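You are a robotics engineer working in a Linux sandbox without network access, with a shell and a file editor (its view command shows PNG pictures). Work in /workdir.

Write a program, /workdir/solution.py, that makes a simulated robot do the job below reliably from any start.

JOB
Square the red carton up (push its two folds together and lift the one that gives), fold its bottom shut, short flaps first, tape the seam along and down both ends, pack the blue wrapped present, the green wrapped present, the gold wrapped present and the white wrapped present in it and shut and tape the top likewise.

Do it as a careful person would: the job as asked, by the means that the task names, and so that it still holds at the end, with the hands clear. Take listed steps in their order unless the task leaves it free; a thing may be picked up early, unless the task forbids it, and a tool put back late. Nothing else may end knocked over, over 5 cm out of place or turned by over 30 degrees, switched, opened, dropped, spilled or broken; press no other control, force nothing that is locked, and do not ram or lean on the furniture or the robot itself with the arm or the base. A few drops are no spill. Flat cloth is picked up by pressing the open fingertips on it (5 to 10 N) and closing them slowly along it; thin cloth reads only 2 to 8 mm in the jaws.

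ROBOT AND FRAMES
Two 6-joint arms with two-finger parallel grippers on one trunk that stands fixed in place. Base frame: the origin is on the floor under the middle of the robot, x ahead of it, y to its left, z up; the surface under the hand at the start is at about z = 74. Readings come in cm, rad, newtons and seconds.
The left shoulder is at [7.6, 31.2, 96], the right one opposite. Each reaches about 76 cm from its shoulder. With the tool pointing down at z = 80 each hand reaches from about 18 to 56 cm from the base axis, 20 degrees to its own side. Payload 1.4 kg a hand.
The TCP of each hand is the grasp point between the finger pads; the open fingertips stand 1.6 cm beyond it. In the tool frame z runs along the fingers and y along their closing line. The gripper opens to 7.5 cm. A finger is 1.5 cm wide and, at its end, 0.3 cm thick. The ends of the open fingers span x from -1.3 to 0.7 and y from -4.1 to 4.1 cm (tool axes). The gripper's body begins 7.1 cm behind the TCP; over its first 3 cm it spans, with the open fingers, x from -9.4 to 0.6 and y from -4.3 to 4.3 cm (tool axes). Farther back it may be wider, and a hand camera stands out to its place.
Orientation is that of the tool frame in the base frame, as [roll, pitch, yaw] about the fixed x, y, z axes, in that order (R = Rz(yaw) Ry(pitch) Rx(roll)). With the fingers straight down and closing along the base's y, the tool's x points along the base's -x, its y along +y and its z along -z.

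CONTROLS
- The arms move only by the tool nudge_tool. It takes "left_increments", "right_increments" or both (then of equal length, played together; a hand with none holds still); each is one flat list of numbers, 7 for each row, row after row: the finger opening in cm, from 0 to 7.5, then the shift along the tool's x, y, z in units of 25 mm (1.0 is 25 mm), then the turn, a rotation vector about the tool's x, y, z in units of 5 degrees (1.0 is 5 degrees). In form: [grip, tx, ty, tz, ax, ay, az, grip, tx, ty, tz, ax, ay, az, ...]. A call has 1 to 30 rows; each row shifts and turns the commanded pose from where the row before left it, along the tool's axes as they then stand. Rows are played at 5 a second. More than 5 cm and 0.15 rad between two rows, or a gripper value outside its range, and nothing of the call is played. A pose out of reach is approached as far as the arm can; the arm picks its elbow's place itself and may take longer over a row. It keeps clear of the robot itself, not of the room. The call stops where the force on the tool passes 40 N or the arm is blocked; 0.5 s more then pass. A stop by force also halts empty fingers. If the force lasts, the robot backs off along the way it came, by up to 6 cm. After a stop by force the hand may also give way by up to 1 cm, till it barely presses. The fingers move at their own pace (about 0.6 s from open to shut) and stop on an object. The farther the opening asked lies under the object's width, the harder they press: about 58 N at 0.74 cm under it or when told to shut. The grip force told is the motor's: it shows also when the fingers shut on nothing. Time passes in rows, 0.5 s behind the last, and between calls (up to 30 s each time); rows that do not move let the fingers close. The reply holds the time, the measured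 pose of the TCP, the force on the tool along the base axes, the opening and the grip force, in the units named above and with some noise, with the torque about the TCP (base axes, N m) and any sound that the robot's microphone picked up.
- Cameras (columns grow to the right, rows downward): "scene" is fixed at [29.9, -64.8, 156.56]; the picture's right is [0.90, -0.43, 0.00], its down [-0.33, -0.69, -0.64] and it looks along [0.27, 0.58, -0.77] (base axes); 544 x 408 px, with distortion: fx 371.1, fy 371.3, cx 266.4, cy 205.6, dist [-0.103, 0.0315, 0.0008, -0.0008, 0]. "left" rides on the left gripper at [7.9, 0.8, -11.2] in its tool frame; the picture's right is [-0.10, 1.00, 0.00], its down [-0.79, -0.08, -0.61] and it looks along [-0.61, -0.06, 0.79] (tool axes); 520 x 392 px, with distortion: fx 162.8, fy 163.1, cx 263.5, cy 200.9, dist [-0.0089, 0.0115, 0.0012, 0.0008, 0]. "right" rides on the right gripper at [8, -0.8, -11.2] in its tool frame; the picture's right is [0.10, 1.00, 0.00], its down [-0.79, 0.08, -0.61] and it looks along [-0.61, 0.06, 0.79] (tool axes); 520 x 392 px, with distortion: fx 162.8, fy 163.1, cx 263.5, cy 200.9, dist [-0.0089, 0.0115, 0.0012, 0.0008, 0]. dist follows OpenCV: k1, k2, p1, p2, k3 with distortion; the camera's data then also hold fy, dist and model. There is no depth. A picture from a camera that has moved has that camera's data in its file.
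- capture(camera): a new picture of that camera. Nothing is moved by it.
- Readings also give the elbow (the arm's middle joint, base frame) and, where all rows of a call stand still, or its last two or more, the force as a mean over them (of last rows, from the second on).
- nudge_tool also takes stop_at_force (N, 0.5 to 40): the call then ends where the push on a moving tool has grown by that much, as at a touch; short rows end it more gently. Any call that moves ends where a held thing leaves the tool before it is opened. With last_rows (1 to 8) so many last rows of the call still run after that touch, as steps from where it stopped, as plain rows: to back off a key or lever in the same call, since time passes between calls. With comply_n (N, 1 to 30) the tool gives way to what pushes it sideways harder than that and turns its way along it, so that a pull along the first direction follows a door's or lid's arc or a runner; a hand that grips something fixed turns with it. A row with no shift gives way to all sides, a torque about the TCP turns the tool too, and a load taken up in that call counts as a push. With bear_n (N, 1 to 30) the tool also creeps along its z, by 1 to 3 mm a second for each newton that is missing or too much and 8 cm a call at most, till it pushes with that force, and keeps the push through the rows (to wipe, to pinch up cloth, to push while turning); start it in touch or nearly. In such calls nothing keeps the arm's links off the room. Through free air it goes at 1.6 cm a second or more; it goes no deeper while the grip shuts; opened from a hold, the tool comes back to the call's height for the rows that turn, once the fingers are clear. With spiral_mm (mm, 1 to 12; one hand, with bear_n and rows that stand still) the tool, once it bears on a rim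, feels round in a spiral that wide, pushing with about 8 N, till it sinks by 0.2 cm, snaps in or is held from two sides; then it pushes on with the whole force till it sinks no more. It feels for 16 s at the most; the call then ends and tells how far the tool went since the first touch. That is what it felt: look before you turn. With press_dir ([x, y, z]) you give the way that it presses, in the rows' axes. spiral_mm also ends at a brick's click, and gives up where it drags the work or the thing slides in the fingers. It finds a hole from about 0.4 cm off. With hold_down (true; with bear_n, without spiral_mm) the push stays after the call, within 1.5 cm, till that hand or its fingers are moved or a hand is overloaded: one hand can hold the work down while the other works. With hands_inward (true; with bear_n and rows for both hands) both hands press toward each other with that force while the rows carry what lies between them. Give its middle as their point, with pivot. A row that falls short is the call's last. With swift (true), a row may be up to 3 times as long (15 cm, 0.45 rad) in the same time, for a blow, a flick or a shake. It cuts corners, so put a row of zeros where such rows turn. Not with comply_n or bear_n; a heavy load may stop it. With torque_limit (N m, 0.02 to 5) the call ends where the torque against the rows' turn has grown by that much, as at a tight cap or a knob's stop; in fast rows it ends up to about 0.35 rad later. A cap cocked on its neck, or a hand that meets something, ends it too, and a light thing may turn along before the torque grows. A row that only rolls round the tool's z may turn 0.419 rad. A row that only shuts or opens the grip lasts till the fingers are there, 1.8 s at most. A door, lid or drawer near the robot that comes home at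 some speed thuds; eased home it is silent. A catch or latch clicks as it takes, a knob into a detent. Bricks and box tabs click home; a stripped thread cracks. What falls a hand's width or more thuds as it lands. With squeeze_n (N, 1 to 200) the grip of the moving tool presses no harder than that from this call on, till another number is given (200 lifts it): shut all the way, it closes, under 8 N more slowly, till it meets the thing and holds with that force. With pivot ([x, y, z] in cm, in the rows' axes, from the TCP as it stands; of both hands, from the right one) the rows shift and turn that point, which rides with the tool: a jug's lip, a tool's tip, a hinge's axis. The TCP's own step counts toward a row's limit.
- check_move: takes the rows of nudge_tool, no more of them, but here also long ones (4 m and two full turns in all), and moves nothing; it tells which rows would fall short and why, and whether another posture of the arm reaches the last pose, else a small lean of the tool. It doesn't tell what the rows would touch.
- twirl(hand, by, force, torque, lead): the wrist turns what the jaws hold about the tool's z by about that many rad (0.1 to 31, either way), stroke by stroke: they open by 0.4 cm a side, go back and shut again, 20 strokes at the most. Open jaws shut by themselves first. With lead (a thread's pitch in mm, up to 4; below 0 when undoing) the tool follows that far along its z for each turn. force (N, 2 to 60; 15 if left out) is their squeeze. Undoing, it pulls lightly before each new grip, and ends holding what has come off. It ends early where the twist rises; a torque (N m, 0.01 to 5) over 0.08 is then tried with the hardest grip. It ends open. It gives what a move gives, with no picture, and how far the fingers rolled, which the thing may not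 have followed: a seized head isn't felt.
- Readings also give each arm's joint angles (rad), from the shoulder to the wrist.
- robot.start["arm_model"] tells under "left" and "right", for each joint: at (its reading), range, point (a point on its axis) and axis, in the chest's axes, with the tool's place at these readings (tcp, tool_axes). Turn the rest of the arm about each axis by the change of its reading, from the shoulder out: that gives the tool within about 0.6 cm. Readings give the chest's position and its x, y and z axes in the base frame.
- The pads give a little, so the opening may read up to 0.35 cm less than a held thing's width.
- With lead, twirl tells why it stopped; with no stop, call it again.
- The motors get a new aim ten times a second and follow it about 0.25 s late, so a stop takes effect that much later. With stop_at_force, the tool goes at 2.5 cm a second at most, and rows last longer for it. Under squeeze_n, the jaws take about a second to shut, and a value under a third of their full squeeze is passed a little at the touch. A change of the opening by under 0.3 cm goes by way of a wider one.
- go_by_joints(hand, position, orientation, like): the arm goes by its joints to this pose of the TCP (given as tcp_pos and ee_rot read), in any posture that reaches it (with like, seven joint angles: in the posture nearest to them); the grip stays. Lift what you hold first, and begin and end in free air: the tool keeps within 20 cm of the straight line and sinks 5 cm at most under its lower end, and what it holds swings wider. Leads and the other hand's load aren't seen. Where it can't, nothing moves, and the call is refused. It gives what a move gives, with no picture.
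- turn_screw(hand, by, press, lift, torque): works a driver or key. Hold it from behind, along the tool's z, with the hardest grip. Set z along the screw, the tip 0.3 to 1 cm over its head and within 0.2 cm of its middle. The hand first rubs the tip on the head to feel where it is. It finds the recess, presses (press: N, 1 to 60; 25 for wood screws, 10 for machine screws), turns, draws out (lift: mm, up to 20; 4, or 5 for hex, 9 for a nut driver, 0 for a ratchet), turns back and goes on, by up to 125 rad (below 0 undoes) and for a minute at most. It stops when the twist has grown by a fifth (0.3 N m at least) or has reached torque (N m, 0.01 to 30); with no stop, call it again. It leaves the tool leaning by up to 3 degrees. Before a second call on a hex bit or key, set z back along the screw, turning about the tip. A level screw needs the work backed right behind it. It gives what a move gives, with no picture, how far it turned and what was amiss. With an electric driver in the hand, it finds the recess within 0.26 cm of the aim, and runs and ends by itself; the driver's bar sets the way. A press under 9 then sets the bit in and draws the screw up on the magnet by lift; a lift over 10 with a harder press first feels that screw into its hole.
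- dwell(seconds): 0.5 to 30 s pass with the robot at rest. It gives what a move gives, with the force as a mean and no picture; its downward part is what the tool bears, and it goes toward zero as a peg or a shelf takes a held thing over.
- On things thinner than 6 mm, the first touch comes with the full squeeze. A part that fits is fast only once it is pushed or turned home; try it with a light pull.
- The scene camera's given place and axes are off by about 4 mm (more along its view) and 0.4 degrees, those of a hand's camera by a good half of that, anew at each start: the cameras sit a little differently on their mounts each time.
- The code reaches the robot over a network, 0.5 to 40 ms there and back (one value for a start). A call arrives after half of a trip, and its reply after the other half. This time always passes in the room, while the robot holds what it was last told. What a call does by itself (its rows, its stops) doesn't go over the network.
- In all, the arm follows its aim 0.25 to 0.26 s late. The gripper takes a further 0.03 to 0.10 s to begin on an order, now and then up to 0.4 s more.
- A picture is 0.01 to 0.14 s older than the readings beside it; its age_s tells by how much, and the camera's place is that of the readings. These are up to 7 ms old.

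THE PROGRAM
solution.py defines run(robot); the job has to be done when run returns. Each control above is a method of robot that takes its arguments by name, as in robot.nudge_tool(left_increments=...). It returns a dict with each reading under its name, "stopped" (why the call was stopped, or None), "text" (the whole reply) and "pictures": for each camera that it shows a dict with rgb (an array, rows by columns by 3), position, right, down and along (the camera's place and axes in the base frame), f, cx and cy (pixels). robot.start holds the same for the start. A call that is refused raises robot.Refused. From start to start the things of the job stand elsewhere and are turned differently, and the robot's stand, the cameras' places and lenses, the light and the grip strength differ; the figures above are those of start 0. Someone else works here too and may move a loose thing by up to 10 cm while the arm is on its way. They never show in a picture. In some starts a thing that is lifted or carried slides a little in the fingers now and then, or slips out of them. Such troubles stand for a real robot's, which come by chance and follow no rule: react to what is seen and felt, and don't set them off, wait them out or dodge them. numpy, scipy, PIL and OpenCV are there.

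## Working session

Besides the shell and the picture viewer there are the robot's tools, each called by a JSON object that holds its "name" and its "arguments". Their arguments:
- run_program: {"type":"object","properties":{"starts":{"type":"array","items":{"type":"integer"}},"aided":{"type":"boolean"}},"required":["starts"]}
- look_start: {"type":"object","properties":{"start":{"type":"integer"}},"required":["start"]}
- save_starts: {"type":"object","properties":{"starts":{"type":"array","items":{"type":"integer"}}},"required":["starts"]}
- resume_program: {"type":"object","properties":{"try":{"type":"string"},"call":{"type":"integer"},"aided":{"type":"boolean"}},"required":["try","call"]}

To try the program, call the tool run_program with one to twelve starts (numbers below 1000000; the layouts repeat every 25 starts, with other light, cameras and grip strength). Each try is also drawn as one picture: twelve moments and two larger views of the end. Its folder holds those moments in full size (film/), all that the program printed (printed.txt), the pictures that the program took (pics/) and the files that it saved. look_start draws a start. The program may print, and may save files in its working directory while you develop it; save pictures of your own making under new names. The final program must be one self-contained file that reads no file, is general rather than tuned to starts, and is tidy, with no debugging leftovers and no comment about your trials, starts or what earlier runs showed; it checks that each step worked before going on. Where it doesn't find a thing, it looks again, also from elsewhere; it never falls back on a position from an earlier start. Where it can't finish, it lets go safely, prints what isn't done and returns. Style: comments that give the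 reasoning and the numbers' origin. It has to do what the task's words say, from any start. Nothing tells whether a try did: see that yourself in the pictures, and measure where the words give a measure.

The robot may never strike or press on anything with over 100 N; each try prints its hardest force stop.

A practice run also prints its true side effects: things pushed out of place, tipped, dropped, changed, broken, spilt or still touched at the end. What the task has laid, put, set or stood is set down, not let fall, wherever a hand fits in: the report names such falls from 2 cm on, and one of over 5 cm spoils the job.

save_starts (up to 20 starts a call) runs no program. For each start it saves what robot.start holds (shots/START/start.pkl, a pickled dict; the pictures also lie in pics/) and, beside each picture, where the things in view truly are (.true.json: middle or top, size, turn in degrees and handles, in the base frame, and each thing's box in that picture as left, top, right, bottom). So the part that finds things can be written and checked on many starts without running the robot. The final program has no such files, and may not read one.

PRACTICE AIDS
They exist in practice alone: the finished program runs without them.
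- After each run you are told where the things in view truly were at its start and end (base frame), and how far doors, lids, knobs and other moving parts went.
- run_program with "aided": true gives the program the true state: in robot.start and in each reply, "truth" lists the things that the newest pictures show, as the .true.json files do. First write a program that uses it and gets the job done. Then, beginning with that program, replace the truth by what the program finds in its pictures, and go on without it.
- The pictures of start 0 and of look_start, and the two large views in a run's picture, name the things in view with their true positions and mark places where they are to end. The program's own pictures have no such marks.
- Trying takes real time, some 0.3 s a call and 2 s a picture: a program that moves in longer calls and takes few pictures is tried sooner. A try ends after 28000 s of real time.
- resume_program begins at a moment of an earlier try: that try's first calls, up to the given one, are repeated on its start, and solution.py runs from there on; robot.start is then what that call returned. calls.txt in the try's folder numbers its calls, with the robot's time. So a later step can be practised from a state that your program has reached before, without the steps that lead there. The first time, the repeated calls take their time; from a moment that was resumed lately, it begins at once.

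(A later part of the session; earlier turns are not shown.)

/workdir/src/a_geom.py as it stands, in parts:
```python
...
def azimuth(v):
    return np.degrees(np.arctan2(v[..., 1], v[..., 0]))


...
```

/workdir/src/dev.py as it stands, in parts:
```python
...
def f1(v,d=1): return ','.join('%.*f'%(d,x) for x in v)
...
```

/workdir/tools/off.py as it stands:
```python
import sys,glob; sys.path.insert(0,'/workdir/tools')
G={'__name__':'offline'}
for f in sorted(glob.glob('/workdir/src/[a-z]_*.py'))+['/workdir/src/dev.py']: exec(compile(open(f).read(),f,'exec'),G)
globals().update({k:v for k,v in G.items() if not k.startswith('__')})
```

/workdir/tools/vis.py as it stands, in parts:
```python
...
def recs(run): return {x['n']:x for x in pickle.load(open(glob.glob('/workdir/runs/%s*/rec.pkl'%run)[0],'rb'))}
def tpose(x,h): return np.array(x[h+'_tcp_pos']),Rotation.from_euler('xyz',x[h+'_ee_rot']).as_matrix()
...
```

```bash
cd /workdir; cat src/f_shut.py src/g_tape.py
```

```text
# ---------------------------------------------------------------- folding the flaps
RIGHT, FAR, LEFT, NEAR = range(4)
SET = .59                                 # the share of a bend that a crease keeps, after it was held for 25 s
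MOMENTS = 36, 27                          # N cm that bend a long and a short crease


class Flap:
    """An upper flap of the standing carton. Its angle counts from upright, inwards."""

    def __init__(self, carton, which):
        self.out = az(carton.yaw + 90 * which - 90)
        self.hinge = carton.centre + WALLS[which % 2] * Z + self.out * ((SHORT, LONG)[which % 2] + BOARD / 2)

    def along(self, angle):
        return Z * col(cos(angle)) - self.out * col(sin(angle))

    def at(self, angle, radius, off=0):
        return self.hinge + self.along(angle) * col(radius) + self.along(angle - 90) * col(off)

    def polar(self, x, off):
        inward, up = (self.hinge - x) @ self.out, (x - self.hinge)[2]
        radius = np.hypot(inward, up)
        return np.degrees(np.arctan2(inward, up) + off / radius), radius


def set_flap(job, which, angle):
    upper = job.carton.upper.copy()
    upper[which] = angle
    job.expect(job.carton.changed(upper=upper))


class Push:
    """One hand's way of folding a flap with its fingertips."""

    def __init__(self, job, arm, which, last):
        self.job, self.arm, self.which, self.last = job, arm, which, last
        self.first = job.carton.upper[which]
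        self.moment = MOMENTS[which % 2]
        # Two fingertips side by side keep the near wall from turning, which would shear the carton.
        self.gap = OPEN if which == NEAR else 0
        options = grid([0] if which == NEAR else range(40, 91, 10), range(15, 51, 5), range(30, 76, 5))
        wish = {RIGHT: (70, 20, 35), FAR: (80, 30, 60), LEFT: (70, 20, 35), NEAR: (0, 20, 55)}[which]
        boards = job.carton.boards()
        job.things['carton'] = boards[:4 + which] + boards[5 + which:]
        self.way = job.choose(arm, options, lambda *way: [self.ready(way)] + [
            self.touch(t, way=way) for t in np.linspace(0, 1 if which % 2 else .7, 5)],
            self.gap, ('arm',), abs(options - wish) @ [.004, .01, .005], 1.5)
        job.expect(job.carton)

    def angle(self, t):
        return self.first + (self.last - self.first) * t

    def touch(self, t, off=.5, way=None):
        heading, low, steep = self.way if way is None else way
        carton, angle = self.job.carton, self.angle(t)
        x = Flap(carton, self.which).at(angle, mix(6.6, 5.4, (angle - 45) / 45), off)
        if self.which == FAR:
            # Fingers that reach over from the side meet this flap's edge first, 3 cm short of their tips.
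            x = x + 1.5 * az(carton.yaw + 90) + Flap(carton, FAR).along(angle - 90) * mix(1.2, 0, angle / 50)
        return x, aim(carton.yaw - self.arm.side * heading, mix(low, steep, t))

    def ready(self, way=None):
        x, R = self.touch(0, 2.5, way)
        return x + Z * (4 if self.which == FAR else 0), R

    def aim(self, t):
        flap, angle = Flap(self.job.carton, self.which), self.angle(t)
        x, R = self.touch(t)
        # A push towards the hinge as well presses the carton onto the table.
        force = flap.along(angle + 90) * self.moment / flap.polar(x, 0)[1] - 1.5 * flap.along(angle) * cos(min(angle, 90))
        return Aim(x, R, force=force * mix(.3, 1, (angle - self.first) / 15))

    def behind(self, t):
        """By how much the flap lags. Also learns how stiff its crease is."""
        flap, angle = Flap(self.job.carton, self.which), self.angle(t)
        got, radius = flap.polar(self.arm.point(), (self.touch(t)[0] - flap.hinge) @ flap.along(angle - 90))
        log('      %s th %.0f got %.0f r %.1f M %.0f/%.0f' % (self.arm.name[0], angle, got, radius, self.moment, self.arm.pushing() @ flap.along(got + 90) * radius))
        if radius < 3:
            raise Trouble('the fingers slid down the flap')
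        if angle > self.first + 12:
            self.moment = np.clip(self.arm.pushing() @ flap.along(got + 90) * radius + .3 * (angle - got),
                                  .85 * MOMENTS[self.which % 2], 60)
        return angle - got


def push_flaps(job, flaps, last):
    """Folds two opposite flaps to this angle and lets go. Each hand holds the light carton against the other's push."""
    for _ in job.until_still():
        pushes = [Push(job, arm, which, last) for arm, which in zip((job.right, job.left), flaps)]
        for push in pushes:
            job.travel(push.arm, *push.ready(), push.gap)
        job.look(job.left, job.right, shift=.7)
    job.move({push.arm: [push.ready(), push.touch(0, 2)] for push in pushes}, 1.5)
    before = 0
    for t in np.r_[0, np.linspace(.14, 1, int(last / 22) + 1)]:
        for _ in range(3):
            job.move({push.arm: [push.aim((before + t) / 2), push.aim(t)] for push in pushes}, .7)
            before = t
            lags = [push.behind(t) for push in pushes]
            note(job)
            if (max(lags) if t == 1 else np.mean(lags)) < 6:
                break
        if np.mean(lags) > 10:
            raise Trouble('a flap does not fold')
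    job.wait(25)
    job.move({push.arm: [push.touch(.8, .8), push.touch(.6, 1.5), push.touch(.45, 2)] for push in pushes}, 1)
    for push in pushes:
        set_flap(job, push.which, SET * last)


def lock_short_flaps(job, bias):
    """Folds the left flap while the right hand's fingertips hold one short flap each. Tells whether it went.

    The short flaps spring back by 15 degrees from shut, and a long flap would jam against their edges.
    """
    left, right, last = job.left, job.right, 66

    def press(heading, dip, above):
        return job.carton.at(bias, -.8, above), aim(job.carton.yaw + heading, dip)

    def pinch(dip, angle, back=0):
        # On the flap's near end and in its plane: a pinch bends it without pushing the carton away.
        R = rot(az(job.carton.yaw), angle) @ aim(job.carton.yaw, dip)
        return Flap(job.carton, LEFT).at(angle, 5.9) + (2.4 - LONG) * az(job.carton.yaw) - back * R[..., 2], R

    options, dips = grid((76, 82, 88), range(50, 71, 4)), grid(range(12, 43, 5))
    for _ in job.until_still():
        first, job.things['carton'] = job.carton.upper[LEFT], job.carton.boards()
        dip = job.choose(left, dips, lambda dip: [pinch(dip, first, 6), pinch(dip, last), pinch(dip, SET * last, 6)],
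                         2, ('carton', 'arm'), dips[:, 0] / 100)[0]
        job.travel(left, *pinch(dip, first, 6), 4)
        way = job.choose(right, options, lambda *way: [press(*way, 4), press(*way, 7)], OPEN, cost=abs(options - [85, 54]) @ [.01, .01])
        job.travel(right, *press(*way, 5), OPEN)
        job.look(left, right, shift=.7)
    first, miss, along = job.carton.upper[LEFT], O, az(job.carton.yaw)
    job.move({right: [press(*way, 4)], left: [pinch(dip, first, 4)]}, 1)
    # The arms come to rest some millimetres off their aim, and here 6 mm are all there is to spare.
    for above, force in ((3.2, 0), (2.6, 0), (-.7, 3)):
        miss = miss + .7 * (right.point() - press(*way, 0)[0]) @ along * along
        right.move(press(*way, above)[0] - miss, force=-force * Z, step=.6)
    note(job, 'pressed', f1(right.point() - press(*way, -.7)[0]))
    left.move(*pinch(dip, first), step=1)
    left.move(grip=0)
    for angles in ((10, 20), (30,), (42, 54, last)):
        job.move({left: [Aim(*pinch(dip, angle), force=-2 * Z) for angle in angles]}, 1)
        note(job, 'pinch', angles[-1], f1(left.point() - left.aimed()), f1(rotvec(left.pose()[1] @ left.R.T)))
        # A jammed flap levers the carton up, and the hand with it.
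        jammed = (left.point() - left.aimed())[2] > 1.2
        if jammed:
            break
    if jammed:
        left.move(*pinch(dip, 0), step=1)
    else:
        job.wait(10)
        left.move(*pinch(dip, SET * last), step=1)
        for which, angle in ((LEFT, SET * last), (FAR, 85), (NEAR, 85)):
            set_flap(job, which, angle)
    left.move(grip=3)
    left.shift(-6 * left.R[:, 2], step=1.5)
    right.move(right.aimed() - 3 * right.R[:, 2], step=1)
    right.move(*press(*way, 8))
    return not jammed


def shut(job):
    """Folds the upper flaps, the short ones first. The long ones are left standing like a roof."""
    push_flaps(job, (FAR, NEAR), 127)
    if not any(lock_short_flaps(job, bias) for bias in (0, 0, .6, -.6, 1.1, -1.1)):
        raise Trouble('the left flap jams on the short ones')
    push_flaps(job, (RIGHT, LEFT), 92)
    job.look(job.left, job.right, shift=.7)
    if min(job.carton.upper[[LEFT, RIGHT]]) < 38:
        raise Trouble('the long flaps sprang open')


# ---------------------------------------------------------------- taping
GUN_BALLS = np.array([(-4, 0, 0, 2), (0, 0, 0, 2), (4, 0, 0, 2), (*ROLL, 5.7), (19, -1.5, 0, 2), (*ROLLER, 1.25)])
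GUN_WEIGHT = 4.4
# A hold is the side of the camera (1 towards the roller) and the lean of the fingers. The gun can be fetched only with
# the camera towards the handle's end. Held so, its way along the seam is longer than the arm's, so it is regripped.
TAPING = 1, 15


def on_handle(job, pose, face, lean, above=0):
    """The right hand on the gun's handle, close to the roll, where the gun's weight twists it least."""
    ahead = az(pose[2])
    R = frame(ahead * col(sin(lean)) - Z * col(cos(lean)), face * ahead)
    return job.spot(pose, GUN_HALF - .3 + above) + 4.5 * ahead + R @ TIP, R


def gun_in_hand(job, hold):
    """The middle of the handle and the gun's axes, in tool axes."""
    x, R = on_handle(job, O, *hold)
    return (job.spot(O, GUN_HALF) - x) @ R + TIP, R.T


def fetching(job, *poses):
    """The hold for taking the gun from, or to, these poses."""
    leans = grid(range(15, 46, 5))
    return -1, job.choose(job.right, leans, lambda lean: [on_handle(job, pose, -1, lean, above) for pose in poses for above in (0, 6)],
                          6, ('gun', 'arm'), leans[:, 0] / 100, .5)[0]


def take_gun(job, hold):
    arm, tilts = job.right, grid(range(0, 31, 5))
    for _ in job.until_still('gun'):
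        def over(tilt):
            return on_handle(job, job.places['gun'], hold[0], hold[1] + tilt, 12)

        job.travel(arm, *over(*job.choose(arm, tilts, lambda tilt: [over(tilt)], 6, cost=tilts[:, 0] / 100)), 6)
        job.spy('gun', arm)
    job.travel(arm, *on_handle(job, job.places['gun'], *hold, 6), 6)
    for above in (3.5, 0):
        arm.move(*on_handle(job, job.places['gun'], *hold, above), step=1)
    arm.move(grip=0)
    if abs(arm.gap() - 2 * HANDLE[1]) > .6:
        raise Trouble('the hand missed the gun')
    note(job, 'gun gap', arm.gap(), f1(job.places['gun']), gun_truth(job))
    middle, axes = gun_in_hand(job, hold)
    arm.carry(np.c_[middle + GUN_BALLS[:, :3] @ axes.T, GUN_BALLS[:, 3]], (GUN_WEIGHT, middle + axes @ (10 * X)))
    del job.things['gun']
    arm.shift(5 * Z, step=1)


def lay_gun(job, pose, hold):
    arm = job.right
    job.travel(arm, *on_handle(job, pose, *hold, 5))
    arm.move(*on_handle(job, pose, *hold, .5), step=1)
    # The table takes the weight before the fingers open.
    arm.carry()
    arm.move(*on_handle(job, pose, *hold), step=.25)
    arm.move(grip=6)
    arm.shift(6 * Z, step=1.5)
    job.note('gun', pose)


def gun_stand(job, hold):
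    """A free place on the table where the gun lies across the arm's way, and can be held from either side."""
    arm, poses = job.right, grid(np.arange(job.front + 3, 58, 2), np.arange(-72, -24, 2), range(-130, 131, 10))
    balls = job.spot(poses.T, GUN_HALF)[:, None] + GUN_BALLS[:, :3] @ np.swapaxes(rot(Z, poses[:, 2]), 1, 2)
    room = [balls[..., 0] - job.front, balls[..., 1] - job.side + 97, norm(balls[..., :2] - job.work[:2]) - 20]
    room = (np.min(room + [box.distance(balls) for box in job.boxes(('gun',))], 0) - GUN_BALLS[:, 3]).min(1)
    poses, room = poses[room > 0], room[room > 0]
    return job.choose(arm, poses, lambda *pose: [on_handle(job, pose, *one, above) for one in (hold, TAPING) for above in (0, 8)],
                      6, ('gun', 'arm'), np.maximum(1 - room / 5, 0) + norm(poses - job.home) / 400, .5)


class Roller:
    """The gun's roller on its way over the carton, from the far wall to the near one."""

    def __init__(self, job):
        self.job, self.arm, self.aside = job, job.right, 0
        middle, self.axes = gun_in_hand(job, TAPING)
        self.arm.at = middle + self.axes @ ROLLER

    def pose(self, along, above, slope):
        """The gun stands in the seam's plane, with its handle rising towards the robot by this slope."""
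        carton = self.job.carton
        return carton.at(along, self.aside, above), rot(Z, carton.yaw) @ rot(Y, slope) @ rot(X, 90) @ self.axes.T

    def go(self, along, above, slope, ahead=0, down=0, step=.6):
        """Returns where the roller has got to, along the seam and above the rim."""
        carton = self.job.carton
        if not self.arm.move(*self.pose(along, above, slope), force=ahead * az(carton.yaw) - down * Z, step=step):
            raise Trouble('the gun was stopped')
        got = (self.arm.point() - carton.rim) @ rot(Z, carton.yaw)
        self.aside = np.clip(self.aside - .6 * got[1], -1.5, 1.5)
        log(self.job.robot.n, 'aim %.1f %.1f g%.0f' % (along, above, slope), 'at', f1(got), 'F', f1(self.arm.pushing() @ rot(Z, carton.yaw)), roller_truth(self.job))
        return got[0], got[2]


def flatten(job):
    """Presses the roof flat with one fingertip on each flap, and holds the carton so."""
    arm = job.left

    def press(heading, dip, above, gap=None, force=0):
        z = aim(job.carton.yaw + heading, dip)[..., 2]
        return Aim(job.carton.at(-7.5, 0, above), frame(z, np.cross(az(job.carton.yaw + 90 + .7 * heading), z)), gap, -force * Z)

    options = grid(range(-40, 1, 10), range(52, 71, 2))
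    for _ in job.until_still():
        heading, dip = job.choose(arm, options, lambda heading, dip: [press(heading, dip - 6, 9), press(heading, dip, .4, force=16)],
                                  OPEN, ('carton', 'arm'), abs(options[:, 0] + 25) / 100 + options[:, 1] / 30)
        job.travel(arm, *press(heading, dip - 6, 9)[:2], OPEN)
        job.look(arm, shift=.7)
    ridge = 4.3 / np.tan(np.radians(min(job.carton.upper[[LEFT, RIGHT]])))
    for step in (press(heading, dip - 6, ridge + 2), press(heading, dip - 4, ridge, force=1), press(heading, dip - 2, .6 * ridge, force=6),
                 press(heading, dip, .6, 5, 12), press(heading, dip, .4, force=16)):
        if not job.move({arm: [step]}, 1):
            raise Trouble('the left hand was stopped on the roof')
        note(job, 'flatten', f1((arm.point() - job.carton.rim) @ rot(Z, job.carton.yaw)), f1(arm.pushing()))
    if (arm.point() - job.carton.rim)[2] > 1.5:
        raise Trouble('the flaps do not go down')
    job.expect(job.carton.changed(upper=[90] * 4))
    job.look(arm, shift=.7)


def hold_aside(job):
    """Moves the left hand from the seam to the carton's left side, out of the gun's way."""
    arm, carton = job.left, job.carton
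    ahead = az(carton.yaw)

    def press(along, heading, dip, above, force=O):
        return Aim(carton.at(along, 6.3, above), aim(carton.yaw + heading, dip), 0, force)

    arm.move(force=O, step=1)
    job.move({arm: [Aim(arm.aimed() + 4 * Z), Aim(arm.aimed() + 5 * Z + 6 * az(carton.yaw + 90), grip=0)]}, 1.5)
    job.things['gun'] = [Box(carton.at(-10, 0, 18), rot(Z, carton.yaw), [52, 2 * GUN_HALF, 32])]
    options = grid((-5, -2, 1), range(-80, -29, 10), range(46, 67, 4))
    way = job.choose(arm, options, lambda *way: [press(*way, 4), press(*way, .4, -14 * Z - 2.5 * ahead)], 0, ('carton', 'arm'), room=1)
    del job.things['gun']
    job.travel(arm, *press(*way, 4)[:2], 0)
    if not job.move({arm: [press(*way, .5, -Z), press(*way, .4, -14 * Z)]}, 1):
        raise Trouble('the left hand was stopped on the carton')


def run_tape(job):
    """Lays one strip up the far wall, along the seam and down the near wall. It sticks where the roller bears 4 N or more."""
    roller, wall = Roller(job), LONG + BOARD + GUN_BALLS[-1, 3]
    # At this slope the gun's neck clears the carton's edge, and the right wrist the left one.
    steep = 74
    job.travel(job.right, *roller.pose(wall + 3, 9, steep))
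    flatten(job)
    roller.go(wall + 2.2, 2, steep, step=1.5)
    roller.go(wall + 2.2, -5, steep, step=1)
    s, z = roller.go(wall, -5, steep, -1.5)
    for above, push in ((-5, 3.5), (-5, 5.5), (-3.8, 5.5), (-2.6, 5.5), (-1.4, 5.5), (-1, 2.5)):
        s, z = roller.go(s, above, steep, -push)
    # Round the edges it goes lightly, or the soft arm would jump.
    far = s
    for above in np.arange(-.4, 3.5, .4):
        s, z = roller.go(far, above, steep, -2)
        if s < far - 1.2:
            break
    top = roller.go(s, 1.2, steep, 0, 3)[1]
    for along in (s, 9, 7.5, 6):
        top = roller.go(along, top, steep, -.7, 6)[1]
    # The tape now holds the flaps down.
    hold_aside(job)
    for along in np.arange(3.5, -9.1, -2.5):
        top = roller.go(along, top, 60 + 1.8 * along, -.7, 6, 1)[1]
    for along in np.arange(-9.8, -15, -.5):
        s, z = roller.go(along, top, 42, 0, 2.5)
        if z < top - 1.2:
            break
    else:
        raise Trouble('the roller did not find the near edge')
    s, z = roller.go(-wall, -1.7, 42, 2, .5)
    job.left.move(force=-14 * Z - 2.5 * az(job.carton.yaw), step=1)
    for above, push in ((-1.9, 4), (-1.9, 5.5), (-2.8, 5.5), (-3.7, 5.5), (-4.6, 5.5), (-5.4, 5.5)):
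        roller.go(s, above, 42, push, 1)
    # Tipped on, the gun brings its blade down on the tape.
    for slope in range(46, 71, 4):
        job.heard = ''
        roller.go(s, -5.4, slope, 3)
        if 'snap' in job.heard:
            break
    roller.go(s - 3, -5, slope, step=1)
    roller.go(s - 4, 5, slope, step=2)
    job.right.at = TIP
    job.left.move(force=O, step=1)
    job.left.shift(6 * Z + 8 * az(job.carton.yaw + 90), step=2)
    job.look(job.left)


def turn_gun(job):
    hold = fetching(job, job.places['gun'])
    stand = gun_stand(job, hold)
    take_gun(job, hold)
    lay_gun(job, stand, hold)


def tape(job):
    take_gun(job, TAPING)
    run_tape(job)
    lay_gun(job, job.places['gun'], TAPING)


def return_gun(job):
    hold = fetching(job, job.places['gun'], job.home)
    take_gun(job, hold)
    lay_gun(job, job.home, hold)
```

```bash
cd /workdir; ls runs | tail -5; d=$(ls -d runs/058*); cat $d/log.txt | tail -50; ls $d $d/pics; cat tools/calls.py tools/mk.sh tools/low.sh tools/logs.sh tools/vis.py tools/dry.py tools/dry_patch.py
```

```text
054_start101
055_start101
056_start101
057_start101
058_start101
== pack 360 t654
   pick swivel right 1.00 [  0. -10.   1.  -1.   1.]
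364 see 41.5,-11.2,79.2/-5 r90 f0,0,0,0 q0.70 r -0.2,-0.7,-0.1,-1.1,0.6,3.8 T 41.5,-12.2,79.2/-4 r90 bb90 lb90 rb90 
372 see 42.1,-11.7,79.2/16 r91 f0,0,0,0 q0.60 r 0.2,-0.8,0.0,-1.1,-0.2,3.9 T 42.0,-12.8,79.2/17 r90 bb90 lb90 rb90 
   pick hold blue right 1.00 [ 0. 56.]
379 took blue gap 5.21 34.6,6.9,14.2 T 34.2,6.3,75.9/15 t0 T 42.0,-12.8,79.2/17 r90 fb90
   pick pack right 1.00 [0.]
383 see 42.2,-12.4,79.2/16 r91 f0,0,0,0 q0.64 r -0.0,-0.7,-0.2,-2.0,-0.2,3.3 T 42.0,-12.8,79.2/17 r90 bb90 fb90 rb90 
384 down -0.2,-0.1,-0.6 -0.2,0.3,1.6 T 42.0,-12.8,79.2/17 r90 bb90 fb90 rb90
385 down -0.2,-0.0,-0.2 0.6,0.5,0.1 T 42.0,-12.8,79.2/17 r90 bb90 fb90 rb90
386 down -0.1,-0.1,-0.2 0.6,0.5,-0.1 T 42.0,-12.8,79.2/17 r90 bb90 fb90 rb90
387 down -0.0,0.0,-0.2 0.8,0.6,-0.4 T 42.0,-12.8,79.2/17 r90 bb90 fb90 rb90
388 down -0.0,0.1,-0.4 0.1,0.2,0.8 T 42.4,-12.6,79.2/16 r90 bb90 fb90 rb90
389 down 0.1,0.1,-0.1 1.0,0.6,-0.7 T 42.4,-12.6,79.2/16 r90 bb90 fb90 rb90
391 packed T 46.5,-14.8,76.6/16 t0 T 42.5,-13.0,79.2/16 r90 bb90 fb90 rb90
   pick hold green right 1.00 [ 0. 56.]
399 took green gap 5.49 36.7,17.8,80.8 T 36.9,16.5,76.0/-100 t0 T 42.5,-13.1,79.2/16 r90 fb90
   pick pack right 1.00 [0.]
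403 see 42.8,-12.8,79.2/14 r92 f0,0,0,0 q0.62 r 0.0,-0.7,-0.1,-2.2,-0.2,3.2 T 42.5,-13.1,79.2/16 r90 bb90 fb90 rb90 
404 down -0.1,-0.0,0.1 0.8,0.9,-0.6 T 42.5,-13.1,79.2/16 r90 bb90 fb90 rb90
405 down 0.0,-0.1,-0.1 0.6,0.8,-0.2 T 42.5,-13.1,79.2/16 r90 bb90 fb90 rb90
406 down 0.4,-0.2,0.6 1.0,0.9,-2.0 T 42.5,-13.1,79.2/16 r90 bb90 fb90 ft-3 rb90
407 down -0.1,-0.2,0.2 0.8,1.0,-1.2 T 42.5,-12.8,79.2/17 r90 bb90 fb90 rb90
408 down 0.2,-0.2,1.1 3.3,2.1,-5.7 T 42.4,-12.3,79.2/15 r90 bb90 fb90 rb90
409 down 1.2,-0.1,2.9 6.3,3.8,-12.2 T 43.2,-12.1,79.2/14 r90 bb90 fb90 rb90
TROUBLE the green present does not go in
runs/058_start101:
calls.txt
film
film.png
log.txt
marks.pkl
pics
printed.txt
rec.pkl
solution.py

runs/058_start101/pics:
409_right.json
409_right.png
412_scene.json
412_scene.png
413_right.json
413_right.png
420_scene.json
420_scene.png
421_right.json
421_right.png
424_right.json
424_right.png
431_scene.json
431_scene.png
432_right.json
432_right.png
444_right.json
444_right.png
451_scene.json
451_scene.png
452_right.json
452_right.png
459_scene.json
459_scene.png
import sys; sys.path.insert(0,'/workdir/tools')
from vis import *
run,a,b=sys.argv[1],int(sys.argv[2]),int(sys.argv[3])
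R=recs(run)
class B: pass
for n in range(a,b+1):
    if n not in R: continue
    x=R[n]; o=B(); o.robot=B(); o.robot.last=x
    s=[]
    for h in('left','right'):
        p,Q=tpose(x,h); s.append('%s %s g%.1f'%(h[0],f1(p+Q@TIP),x[h+'_finger_gap']))
    print(n,x['what'][:3],'t%.0f'%x['time_s'],*s,state(o))
cd /workdir; cat src/[a-z]_*.py src/dev.py src/exp.py > solution.py; tools/dry.py "$@"; [ -z "$NOPICK" ] && grep -E 'pick|####|DRY' /tmp/dry/log.txt
#!/bin/bash
# low.sh starts... : dry-runs in two processes, shows failures and low ratings
cd /workdir; cat src/[a-z]_*.py src/dev.py src/exp.py > solution.py
tools/dry.py "$@" 2>&1 | cut -c1-170
awk '/####/{printf "\n%s:",$2} /pick place/{printf " [%s>%s]",$3,$4} /pick hook /{printf " HOOK %s %s;",$3,$4} /pick hold /{if($5<0.3)printf " hold %s %s %s;",$3,$4,$5} /pick/&&$2!="hold"&&$2!="place"{if($4<0.25)printf " %s %s %s;",$2,$3,$4}' /tmp/dry/log.txt; echo
#!/bin/bash
# logs.sh [grep pattern] : logs of the newest run_program call
cd /workdir; N=$(ls runs | tail -1 | cut -d_ -f1); for R in runs/${N}_*; do echo "#### $R"; cut -c1-200 $R/log.txt | grep -E "${1:-.}"; done
import sys; sys.path.insert(0,'/workdir/tools')
from off import *; import off,json,glob,pickle,os
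def pic(f):
    f=f[:-4] if f.endswith('.png') else f
    c=json.load(open(f+'.json')); c['rgb']=cv2.imread(f+'.png')[:,:,::-1]; return c
def recs(run): return {x['n']:x for x in pickle.load(open(glob.glob('/workdir/runs/%s*/rec.pkl'%run)[0],'rb'))}
def tpose(x,h): return np.array(x[h+'_tcp_pos']),Rotation.from_euler('xyz',x[h+'_ee_rot']).as_matrix()
def draw(v,solid,spacing=.6,border=None):
    im=v.rgb[:,:,::-1].astype(np.uint8).copy(); im[~v.open]=im[~v.open]//2+np.array([60,0,0],np.uint8)
    if border is not None:
        for p in border[0].round().astype(int): cv2.circle(im,tuple(map(int,p)),0,(255,255,0))
    for s in (solid if isinstance(solid,list) else [solid]):
        m=edge_marks(s,spacing); on,_=outline(v,s,m)
        for p in v.project(marked(s,m[0][on],m[1][on])): cv2.circle(im,(int(p[0]+.5),int(p[1]+.5)),1,(0,255,0),-1)
    return im
def mont(ims,cols,sc=1,out='/workdir/view/a.jpg'):
    ims=[cv2.resize(i,None,fx=sc,fy=sc,interpolation=cv2.INTER_AREA if sc<1 else cv2.INTER_CUBIC) for i in ims]
    H=max(i.shape[0] for i in ims);W=max(i.shape[1] for i in ims); ims=[cv2.copyMakeBorder(i,0,H-i.shape[0],0,W-i.shape[1],0) for i in ims]
    while len(ims)%cols: ims.append(ims[0]*0)
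    cv2.imwrite(out,np.vstack([np.hstack(ims[i:i+cols]) for i in range(0,len(ims),cols)]),[1,90])
def hand_mask(v,p,R,gap):
    """own gripper"""
    v.open&=~grow((abs(v.red)<.3)&(abs(v.blue)<.27)&(v.light<125)&(np.arange(v.red.shape[0])[:,None]>165),1)
def replay_view(run,n):
    """the View of capture n of a run, with the job as it stood"""
    R=recs(run); d=glob.glob('/workdir/runs/%s*'%run)[0]; caps=[k for k in sorted(R) if R[k]['what']=='capture']; fs=sorted(glob.glob(d+'/pics/*.png')); fs=fs[len(fs)-len(caps):]
    x=R[n]; cam=x['kw']['camera']
    class P:
        start=x; n=0; last=x
        def capture(s,camera): return {**x,'pictures':{camera:pic(fs[caps.index(n)])}}
    j=Job(P()); thaw(j,x['job']); return j,j.view(None if cam=='scene' else getattr(j,cam))
off.G['log']=lambda *a:None
#!/usr/bin/env python3
"""dry.py [survey number] : plays solution.py on ideal arms; pictures show what is expected"""
import sys,os,pickle,numpy as np,glob,time
sys.path.insert(0,'/workdir/tools'); from scipy.spatial.transform import Rotation as Rot
os.makedirs('/tmp/dry',exist_ok=True); os.chdir('/tmp/dry')
M={'__name__':'dry'}; exec(compile(open('/workdir/solution.py').read(),'/workdir/solution.py','exec'),M)
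Job=M['Job']
def look(s,*arms,guesses=(),**k): return [None]*(len(arms)+1)
Job.look=look; Job.find=lambda s,*a,**k:True; Job.view=lambda s,a=None:None
exec(open('/workdir/tools/dry_patch.py').read(),M)
class Fake:
    Refused=RuntimeError
    def __init__(s,d,state,first):
        s.d,s.first=d,first; s.start=dict(state,text='',stopped=None); s.start.pop('truth',None); s.r=dict(s.start); s.r['time_s']=0
    def setup(s,b): s.bot=b; M['thaw'](b,s.d)
    def capture(s,camera): return dict(s.r,pictures={camera:{}})
    def dwell(s,seconds): return s.r
    def nudge_tool(s,**k):
        s.r=dict(s.r)
        for a in (s.bot.left,s.bot.right):
            h=a.name
            if h+'_increments' not in k: continue
            p,R=M['forward'](a.side,a.angles(a.p,a.R)[0])[:2]; s.r.update({h+'_tcp_pos':p,h+'_ee_rot':Rot.from_matrix(R).as_euler('xyz'),h+'_finger_gap':max(a.grip,getattr(a,'dry_gap',0))})
        s.r['time_s']+=.5+.2*len(list(k.values())[0])/7
        return s.r
def one(f):
    try: t0=time.time(); M['run'](f); print('dry ok sim %.0f cpu %.1f'%(f.r['time_s'],time.time()-t0))
    except Exception as e:
        import traceback; print(''.join('  line %d %s\n'%(f.lineno,f.line[:140]) for f in traceback.extract_tb(e.__traceback__) if f.filename.endswith('solution.py') and f.name not in('play','row','move','shift','run')),repr(e))
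if len(sys.argv)>1:
    for k in sys.argv[1:]:
        M['log']('#### ',k); print(k,end=' ')
        if k.isdigit(): one(Fake(*pickle.load(open('/workdir/view/surveys.pkl','rb'))[int(k)],'clear'))
        else:
            run,step=k.split(':'); n,d,st=pickle.load(open(glob.glob('/workdir/runs/%s*/marks.pkl'%run)[0],'rb'))[step]; one(Fake(d,st,step))
elif M['RESUME']:
    run,step=M['RESUME']; n,d,st=pickle.load(open(glob.glob('/workdir/runs/%s*/marks.pkl'%run)[0],'rb'))[step]; print('resume at call',n); one(Fake(d,st,step))
_route=Bot.route
def why(s,arm,q,gap):
    c,r=arm.balls(q,gap); out=[('table',c[:,2]-s.table-r)]+[(k,b.distance(c)-r) for k,bs in {**s.things,'stand':STAND}.items() for b in bs]
    o=s.other(arm); out+=[('arm%d'%i,norm(c-a)-b-r) for i,(a,b) in enumerate(zip(*o.balls(o.joints(),o.grip)))]
    k,d=min(out,key=lambda x:x[1].min()); return '%s/ball%d %.1f'%(k,d.argmin(),d.min())
def route(s,arm,goal,gap):
    try: return _route(s,arm,goal,gap)
    except Trouble: log('DRY route',[why(s,arm,mix(arm.joints(),goal,t),gap) for t in (0,.2,.4,.6,.7,.8,.9,1)]); raise
Bot.route=route
_choose=Bot.choose
def choose(s,arm,options,poses,gap,ignore=(),cost=0,room=2.):
    sc=s.rate(arm,poses(*options.T),gap,ignore,room); k=np.argmax(sc-cost)
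    if sc[k]<.4:
        T=s.things; s.things={a:b for a,b in T.items() if a not in ignore}
        log('DRY why',*['[m%.2f %s]'%(m,why(s,arm,q,gap)) for q,m in [arm.angles(x-R@arm.at,R) for x,R,*_ in poses(*options[k])]]); s.things=T
    return _choose(s,arm,options,poses,gap,ignore,cost,room)
Bot.choose=choose
_spy=lambda s,name,arm: setattr(arm,'dry_gap',2.1 if name=='gun' else PRESENTS[name][0][1])
Job.spy=_spy
_carry=Arm.carry
def carry(s,balls=(),load=(0,O)):
    _carry(s,balls,load)
    if not len(balls): s.dry_gap=0
Arm.carry=carry
_go=Roller.go
def go(s,along,above,slope,*a,**k):
    x,z=_go(s,along,above,slope,*a,**k); s.job.heard='snap' if slope>49 else ''
    return (x-1.5 if above>1 and x>12 and slope==74 else x),(z-1.5 if along<-11 and z>0 else z)
Roller.go=go
_pull=pull_in
def pull_in(job,name):
    _pull(job,name); p=job.places[name]; a=job.left if p[1]>0 else job.right; b=a.bearing(job.spot(p)); job.note(name,np.r_[p[:2]-4*az(b)[:2],b+wrap(p[2]-b,180)*.5])
```

```bash
cd /workdir; python3 -c "
import cv2,glob
d='runs/058_start101/'
print(sorted(glob.glob(d+'film/*')))
im=cv2.imread(d+'pics/459_scene.png'); print(im.shape)
cv2.imwrite('view/a.jpg',cv2.resize(im[0:230,40:330],None,fx=3.6,fy=3.6,interpolation=cv2.INTER_CUBIC))
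"; python3 - <<'E'
import sys; sys.path.insert(0,'/workdir/tools')
from vis import *
R=recs('058')
for n in (383,387,388,389,403,405,406,407,408,409,410):
    x=R[n]; p,Q=tpose(x,'right')
    print(n,p.round(1),'dip %.1f head %.1f'%(np.degrees(np.arcsin(-Q[2,2])),azimuth(Q[:,2])),[(t['size'][0],t['centre'],t['yaw'],t['tilt']) for t in x['truth'] if t['name']=='wrapped present' and t['size'][0]>8], x['right_wrist_force'],x['right_wrist_torque'])
E
```

```text
['runs/058_start101/film/00_654s.png', 'runs/058_start101/film/01_663s.png', 'runs/058_start101/film/02_663s.png', 'runs/058_start101/film/03_673s.png', 'runs/058_start101/film/04_673s.png', 'runs/058_start101/film/05_692s.png', 'runs/058_start101/film/06_692s.png', 'runs/058_start101/film/07_722s.png', 'runs/058_start101/film/08_722s.png', 'runs/058_start101/film/09_732s.png', 'runs/058_start101/film/10_732s.png', 'runs/058_start101/film/11_732s.png']
(408, 544, 3)
383 [ 48.3 -13.1  97.8] dip 57.5 head 15.6 [(11.5, [45.9, -14.0, 97.1], 16.0, 2), (8.5, [36.9, 16.5, 76.0], -100.0, 0)] [-7.9, -2.1, -4.9] [0.03, -0.04, -0.12]
387 [ 48.8 -13.6  84.2] dip 56.7 head 15.0 [(11.5, [46.3, -14.5, 83.6], 17.0, 1), (8.5, [36.9, 16.5, 76.0], -100.0, 0)] [-7.0, -1.6, 0.0] [0.04, 0.03, -0.09]
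388 [ 48.8 -13.4  79.2] dip 56.7 head 15.3 [(11.5, [46.4, -14.5, 78.6], 17.0, 1), (8.5, [36.9, 16.5, 76.0], -100.0, 0)] [-5.2, -2.0, 0.4] [0.04, -0.06, 0.01]
389 [ 48.9 -13.5  77.5] dip 56.5 head 15.2 [(11.5, [46.4, -14.5, 76.8], 17.0, 1), (8.5, [36.9, 16.5, 76.0], -100.0, 0)] [0.2, 0.3, -0.9] [0.03, -0.03, 0.01]
403 [46.8 -7.2 98.4] dip 56.6 head 14.6 [(11.5, [46.5, -14.8, 76.6], 16.0, 0), (8.5, [45.6, -7.7, 97.8], -165.0, 1)] [-2.2, -1.2, -0.7] [-0.05, 0.07, -0.01]
405 [47.7 -7.8 93.3] dip 56.4 head 13.3 [(11.5, [46.5, -14.8, 76.6], 16.0, 0), (8.5, [46.4, -8.3, 92.7], -166.0, 1)] [-5.2, -4.1, -2.9] [-0.02, 0.06, 0.01]
406 [48.1 -7.8 89. ] dip 55.2 head 13.6 [(11.5, [46.5, -14.8, 76.6], 16.0, 0), (8.5, [46.9, -8.5, 88.4], -166.0, 2)] [-0.7, -0.8, 1.9] [0.15, 0.11, 0.05]
407 [47.7 -8.  84.6] dip 55.9 head 12.9 [(11.5, [46.5, -14.4, 76.6], 17.0, 0), (8.5, [46.5, -8.8, 84.0], -166.0, 1)] [0.0, -0.8, 0.3] [0.06, 0.13, 0.0]
408 [47.9 -7.8 80.9] dip 55.3 head 12.8 [(11.5, [46.3, -14.1, 76.6], 15.0, 0), (8.5, [46.8, -8.7, 80.4], -167.0, 2)] [-2.2, -0.5, 4.6] [-0.17, 0.12, -0.03]
409 [48.8 -7.5 80.6] dip 52.7 head 12.1 [(11.5, [47.2, -13.8, 76.6], 14.0, 0), (8.5, [47.7, -8.3, 80.4], -167.0, 3)] [-6.5, -3.3, 10.8] [-0.32, 0.07, -0.12]
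410 [48.8 -7.5 80.6] dip 52.7 head 12.1 [(11.5, [47.2, -13.8, 76.6], 14.0, 0), (8.5, [47.7, -8.3, 80.4], -167.0, 3)] [-6.5, -3.3, 10.8] [-0.32, 0.07, -0.12]
```

View /workdir/view/a.jpg

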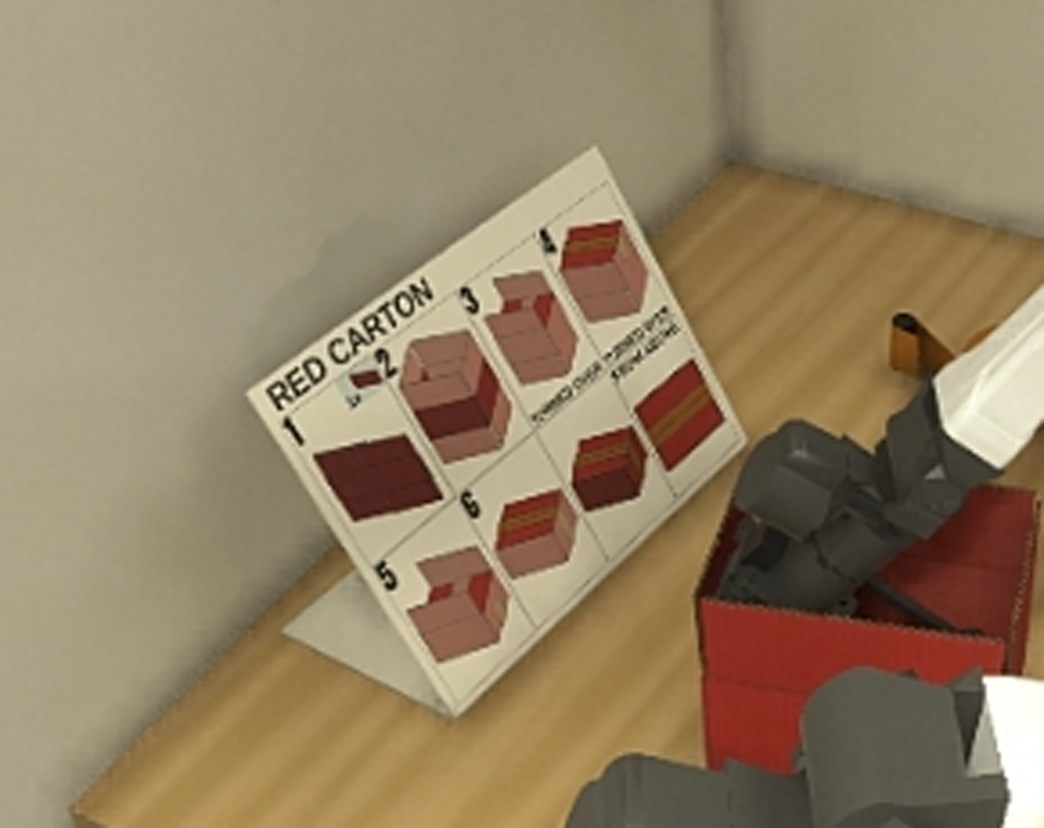

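```bash
cd /workdir; python3 - <<'E'
import sys; sys.path.insert(0,'/workdir/tools')
from vis import *
R=recs('058')
for n in (383,387,388,389,391,405,406,407,408):
    x=R[n]
    print(n,' | '.join('%s %s %s'%(''.join(w[0] for w in t['name'].split()[3:]) or 'C',f1(t['centre']),t.get('now','')) for t in x['truth'] if 'red carton' in t['name'] and 'bottom' not in t['name']))
print([ (t['name'],t['size']) for t in R[383]['truth'] if 'red carton' in t['name']])
E
python3 -c "
import cv2
d='/workdir/runs/058_start101/film/'
im=[cv2.imread(d+f) for f in ('06_692s.png','10_732s.png')]; print(im[0].shape)
cv2.imwrite('/workdir/view/a.jpg',im[1])"
```

```text
383 C 39.6,-5.0,79.2  | tf 52.6,-9.6,88.0 -0.1 | tf 44.2,-20.6,88.4 0.9 | tf 39.6,-5.1,88.4 1.1 | w 52.7,-9.6,79.3 90.4 | tf 31.3,-16.1,88.0 0.7 | w 44.3,-20.7,79.3 89.6 | w 31.3,-16.1,79.3 90.4
387 C 39.6,-5.0,79.2  | tf 52.6,-9.6,88.0 -0.1 | w 52.7,-9.6,79.3 90.4 | tf 44.3,-20.6,88.4 0.9 | w 44.3,-20.7,79.3 89.6 | tf 39.6,-5.1,88.4 1.1 | tf 31.3,-16.1,88.0 0.7 | w 31.3,-16.1,79.3 90.4
388 C 40.2,-4.7,79.2  | w 53.1,-9.5,79.3 90.4 | w 44.6,-20.5,79.3 89.6 | tf 53.2,-9.4,88.0 -1.5 | tf 44.6,-20.4,88.4 0.9 | tf 40.2,-4.8,88.4 1.1 | w 31.6,-15.7,79.3 90.4 | tf 31.7,-15.7,88.0 0.7
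389 C 40.2,-4.7,79.2  | w 53.1,-9.5,79.3 90.4 | w 44.6,-20.5,79.3 89.6 | tf 53.2,-9.4,88.0 -1.5 | tf 44.6,-20.4,88.4 0.9 | tf 40.2,-4.8,88.4 1.1 | w 31.6,-15.7,79.3 90.4 | tf 31.7,-15.7,88.0 0.7
391 C 40.3,-5.2,79.3  | w 53.3,-10.0,79.3 90.4 | w 44.7,-20.9,79.2 89.6 | tf 53.4,-9.9,88.0 -1.5 | tf 44.7,-20.9,88.4 0.8 | tf 40.3,-5.3,88.4 1.1 | w 31.8,-16.2,79.3 90.4 | tf 31.8,-16.2,88.0 0.7
405 C 40.3,-5.2,79.3  | tf 53.4,-10.0,88.0 -1.5 | tf 40.4,-5.3,88.4 1.1 | tf 44.7,-21.0,88.4 0.4 | w 53.3,-10.0,79.3 90.4 | tf 31.9,-16.2,88.0 0.7 | w 44.7,-21.0,79.2 89.6 | w 31.8,-16.2,79.3 90.4
406 C 40.3,-5.2,79.2  | tf 53.4,-9.9,88.0 -1.5 | tf 40.3,-5.0,88.4 -3.2 | w 53.3,-10.0,79.3 90.4 | tf 44.7,-20.9,88.4 0.4 | w 44.7,-21.0,79.3 89.6 | tf 31.8,-16.2,88.0 0.7 | w 31.8,-16.2,79.3 90.4
407 C 40.2,-4.9,79.2  | tf 53.3,-9.4,88.0 -1.4 | w 53.2,-9.5,79.3 90.4 | tf 40.1,-4.8,88.4 -2.2 | tf 44.8,-20.6,88.4 0.4 | w 44.8,-20.6,79.3 89.6 | tf 31.8,-16.0,88.0 0.7 | w 31.8,-16.0,79.3 90.4
408 C 40.4,-4.4,79.3  | w 53.2,-9.5,79.2 90.4 | tf 53.3,-9.5,88.0 -1.4 | tf 40.4,-4.3,88.4 -1.5 | w 44.4,-20.2,79.2 89.6 | tf 44.4,-20.2,88.4 0.4 | w 31.5,-15.1,79.3 90.4 | tf 31.6,-15.1,88.0 0.7
(400, 640, 3)Traceback (most recent call last):
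  File "<stdin>", line 7, in <module>
KeyError: 'size'
```

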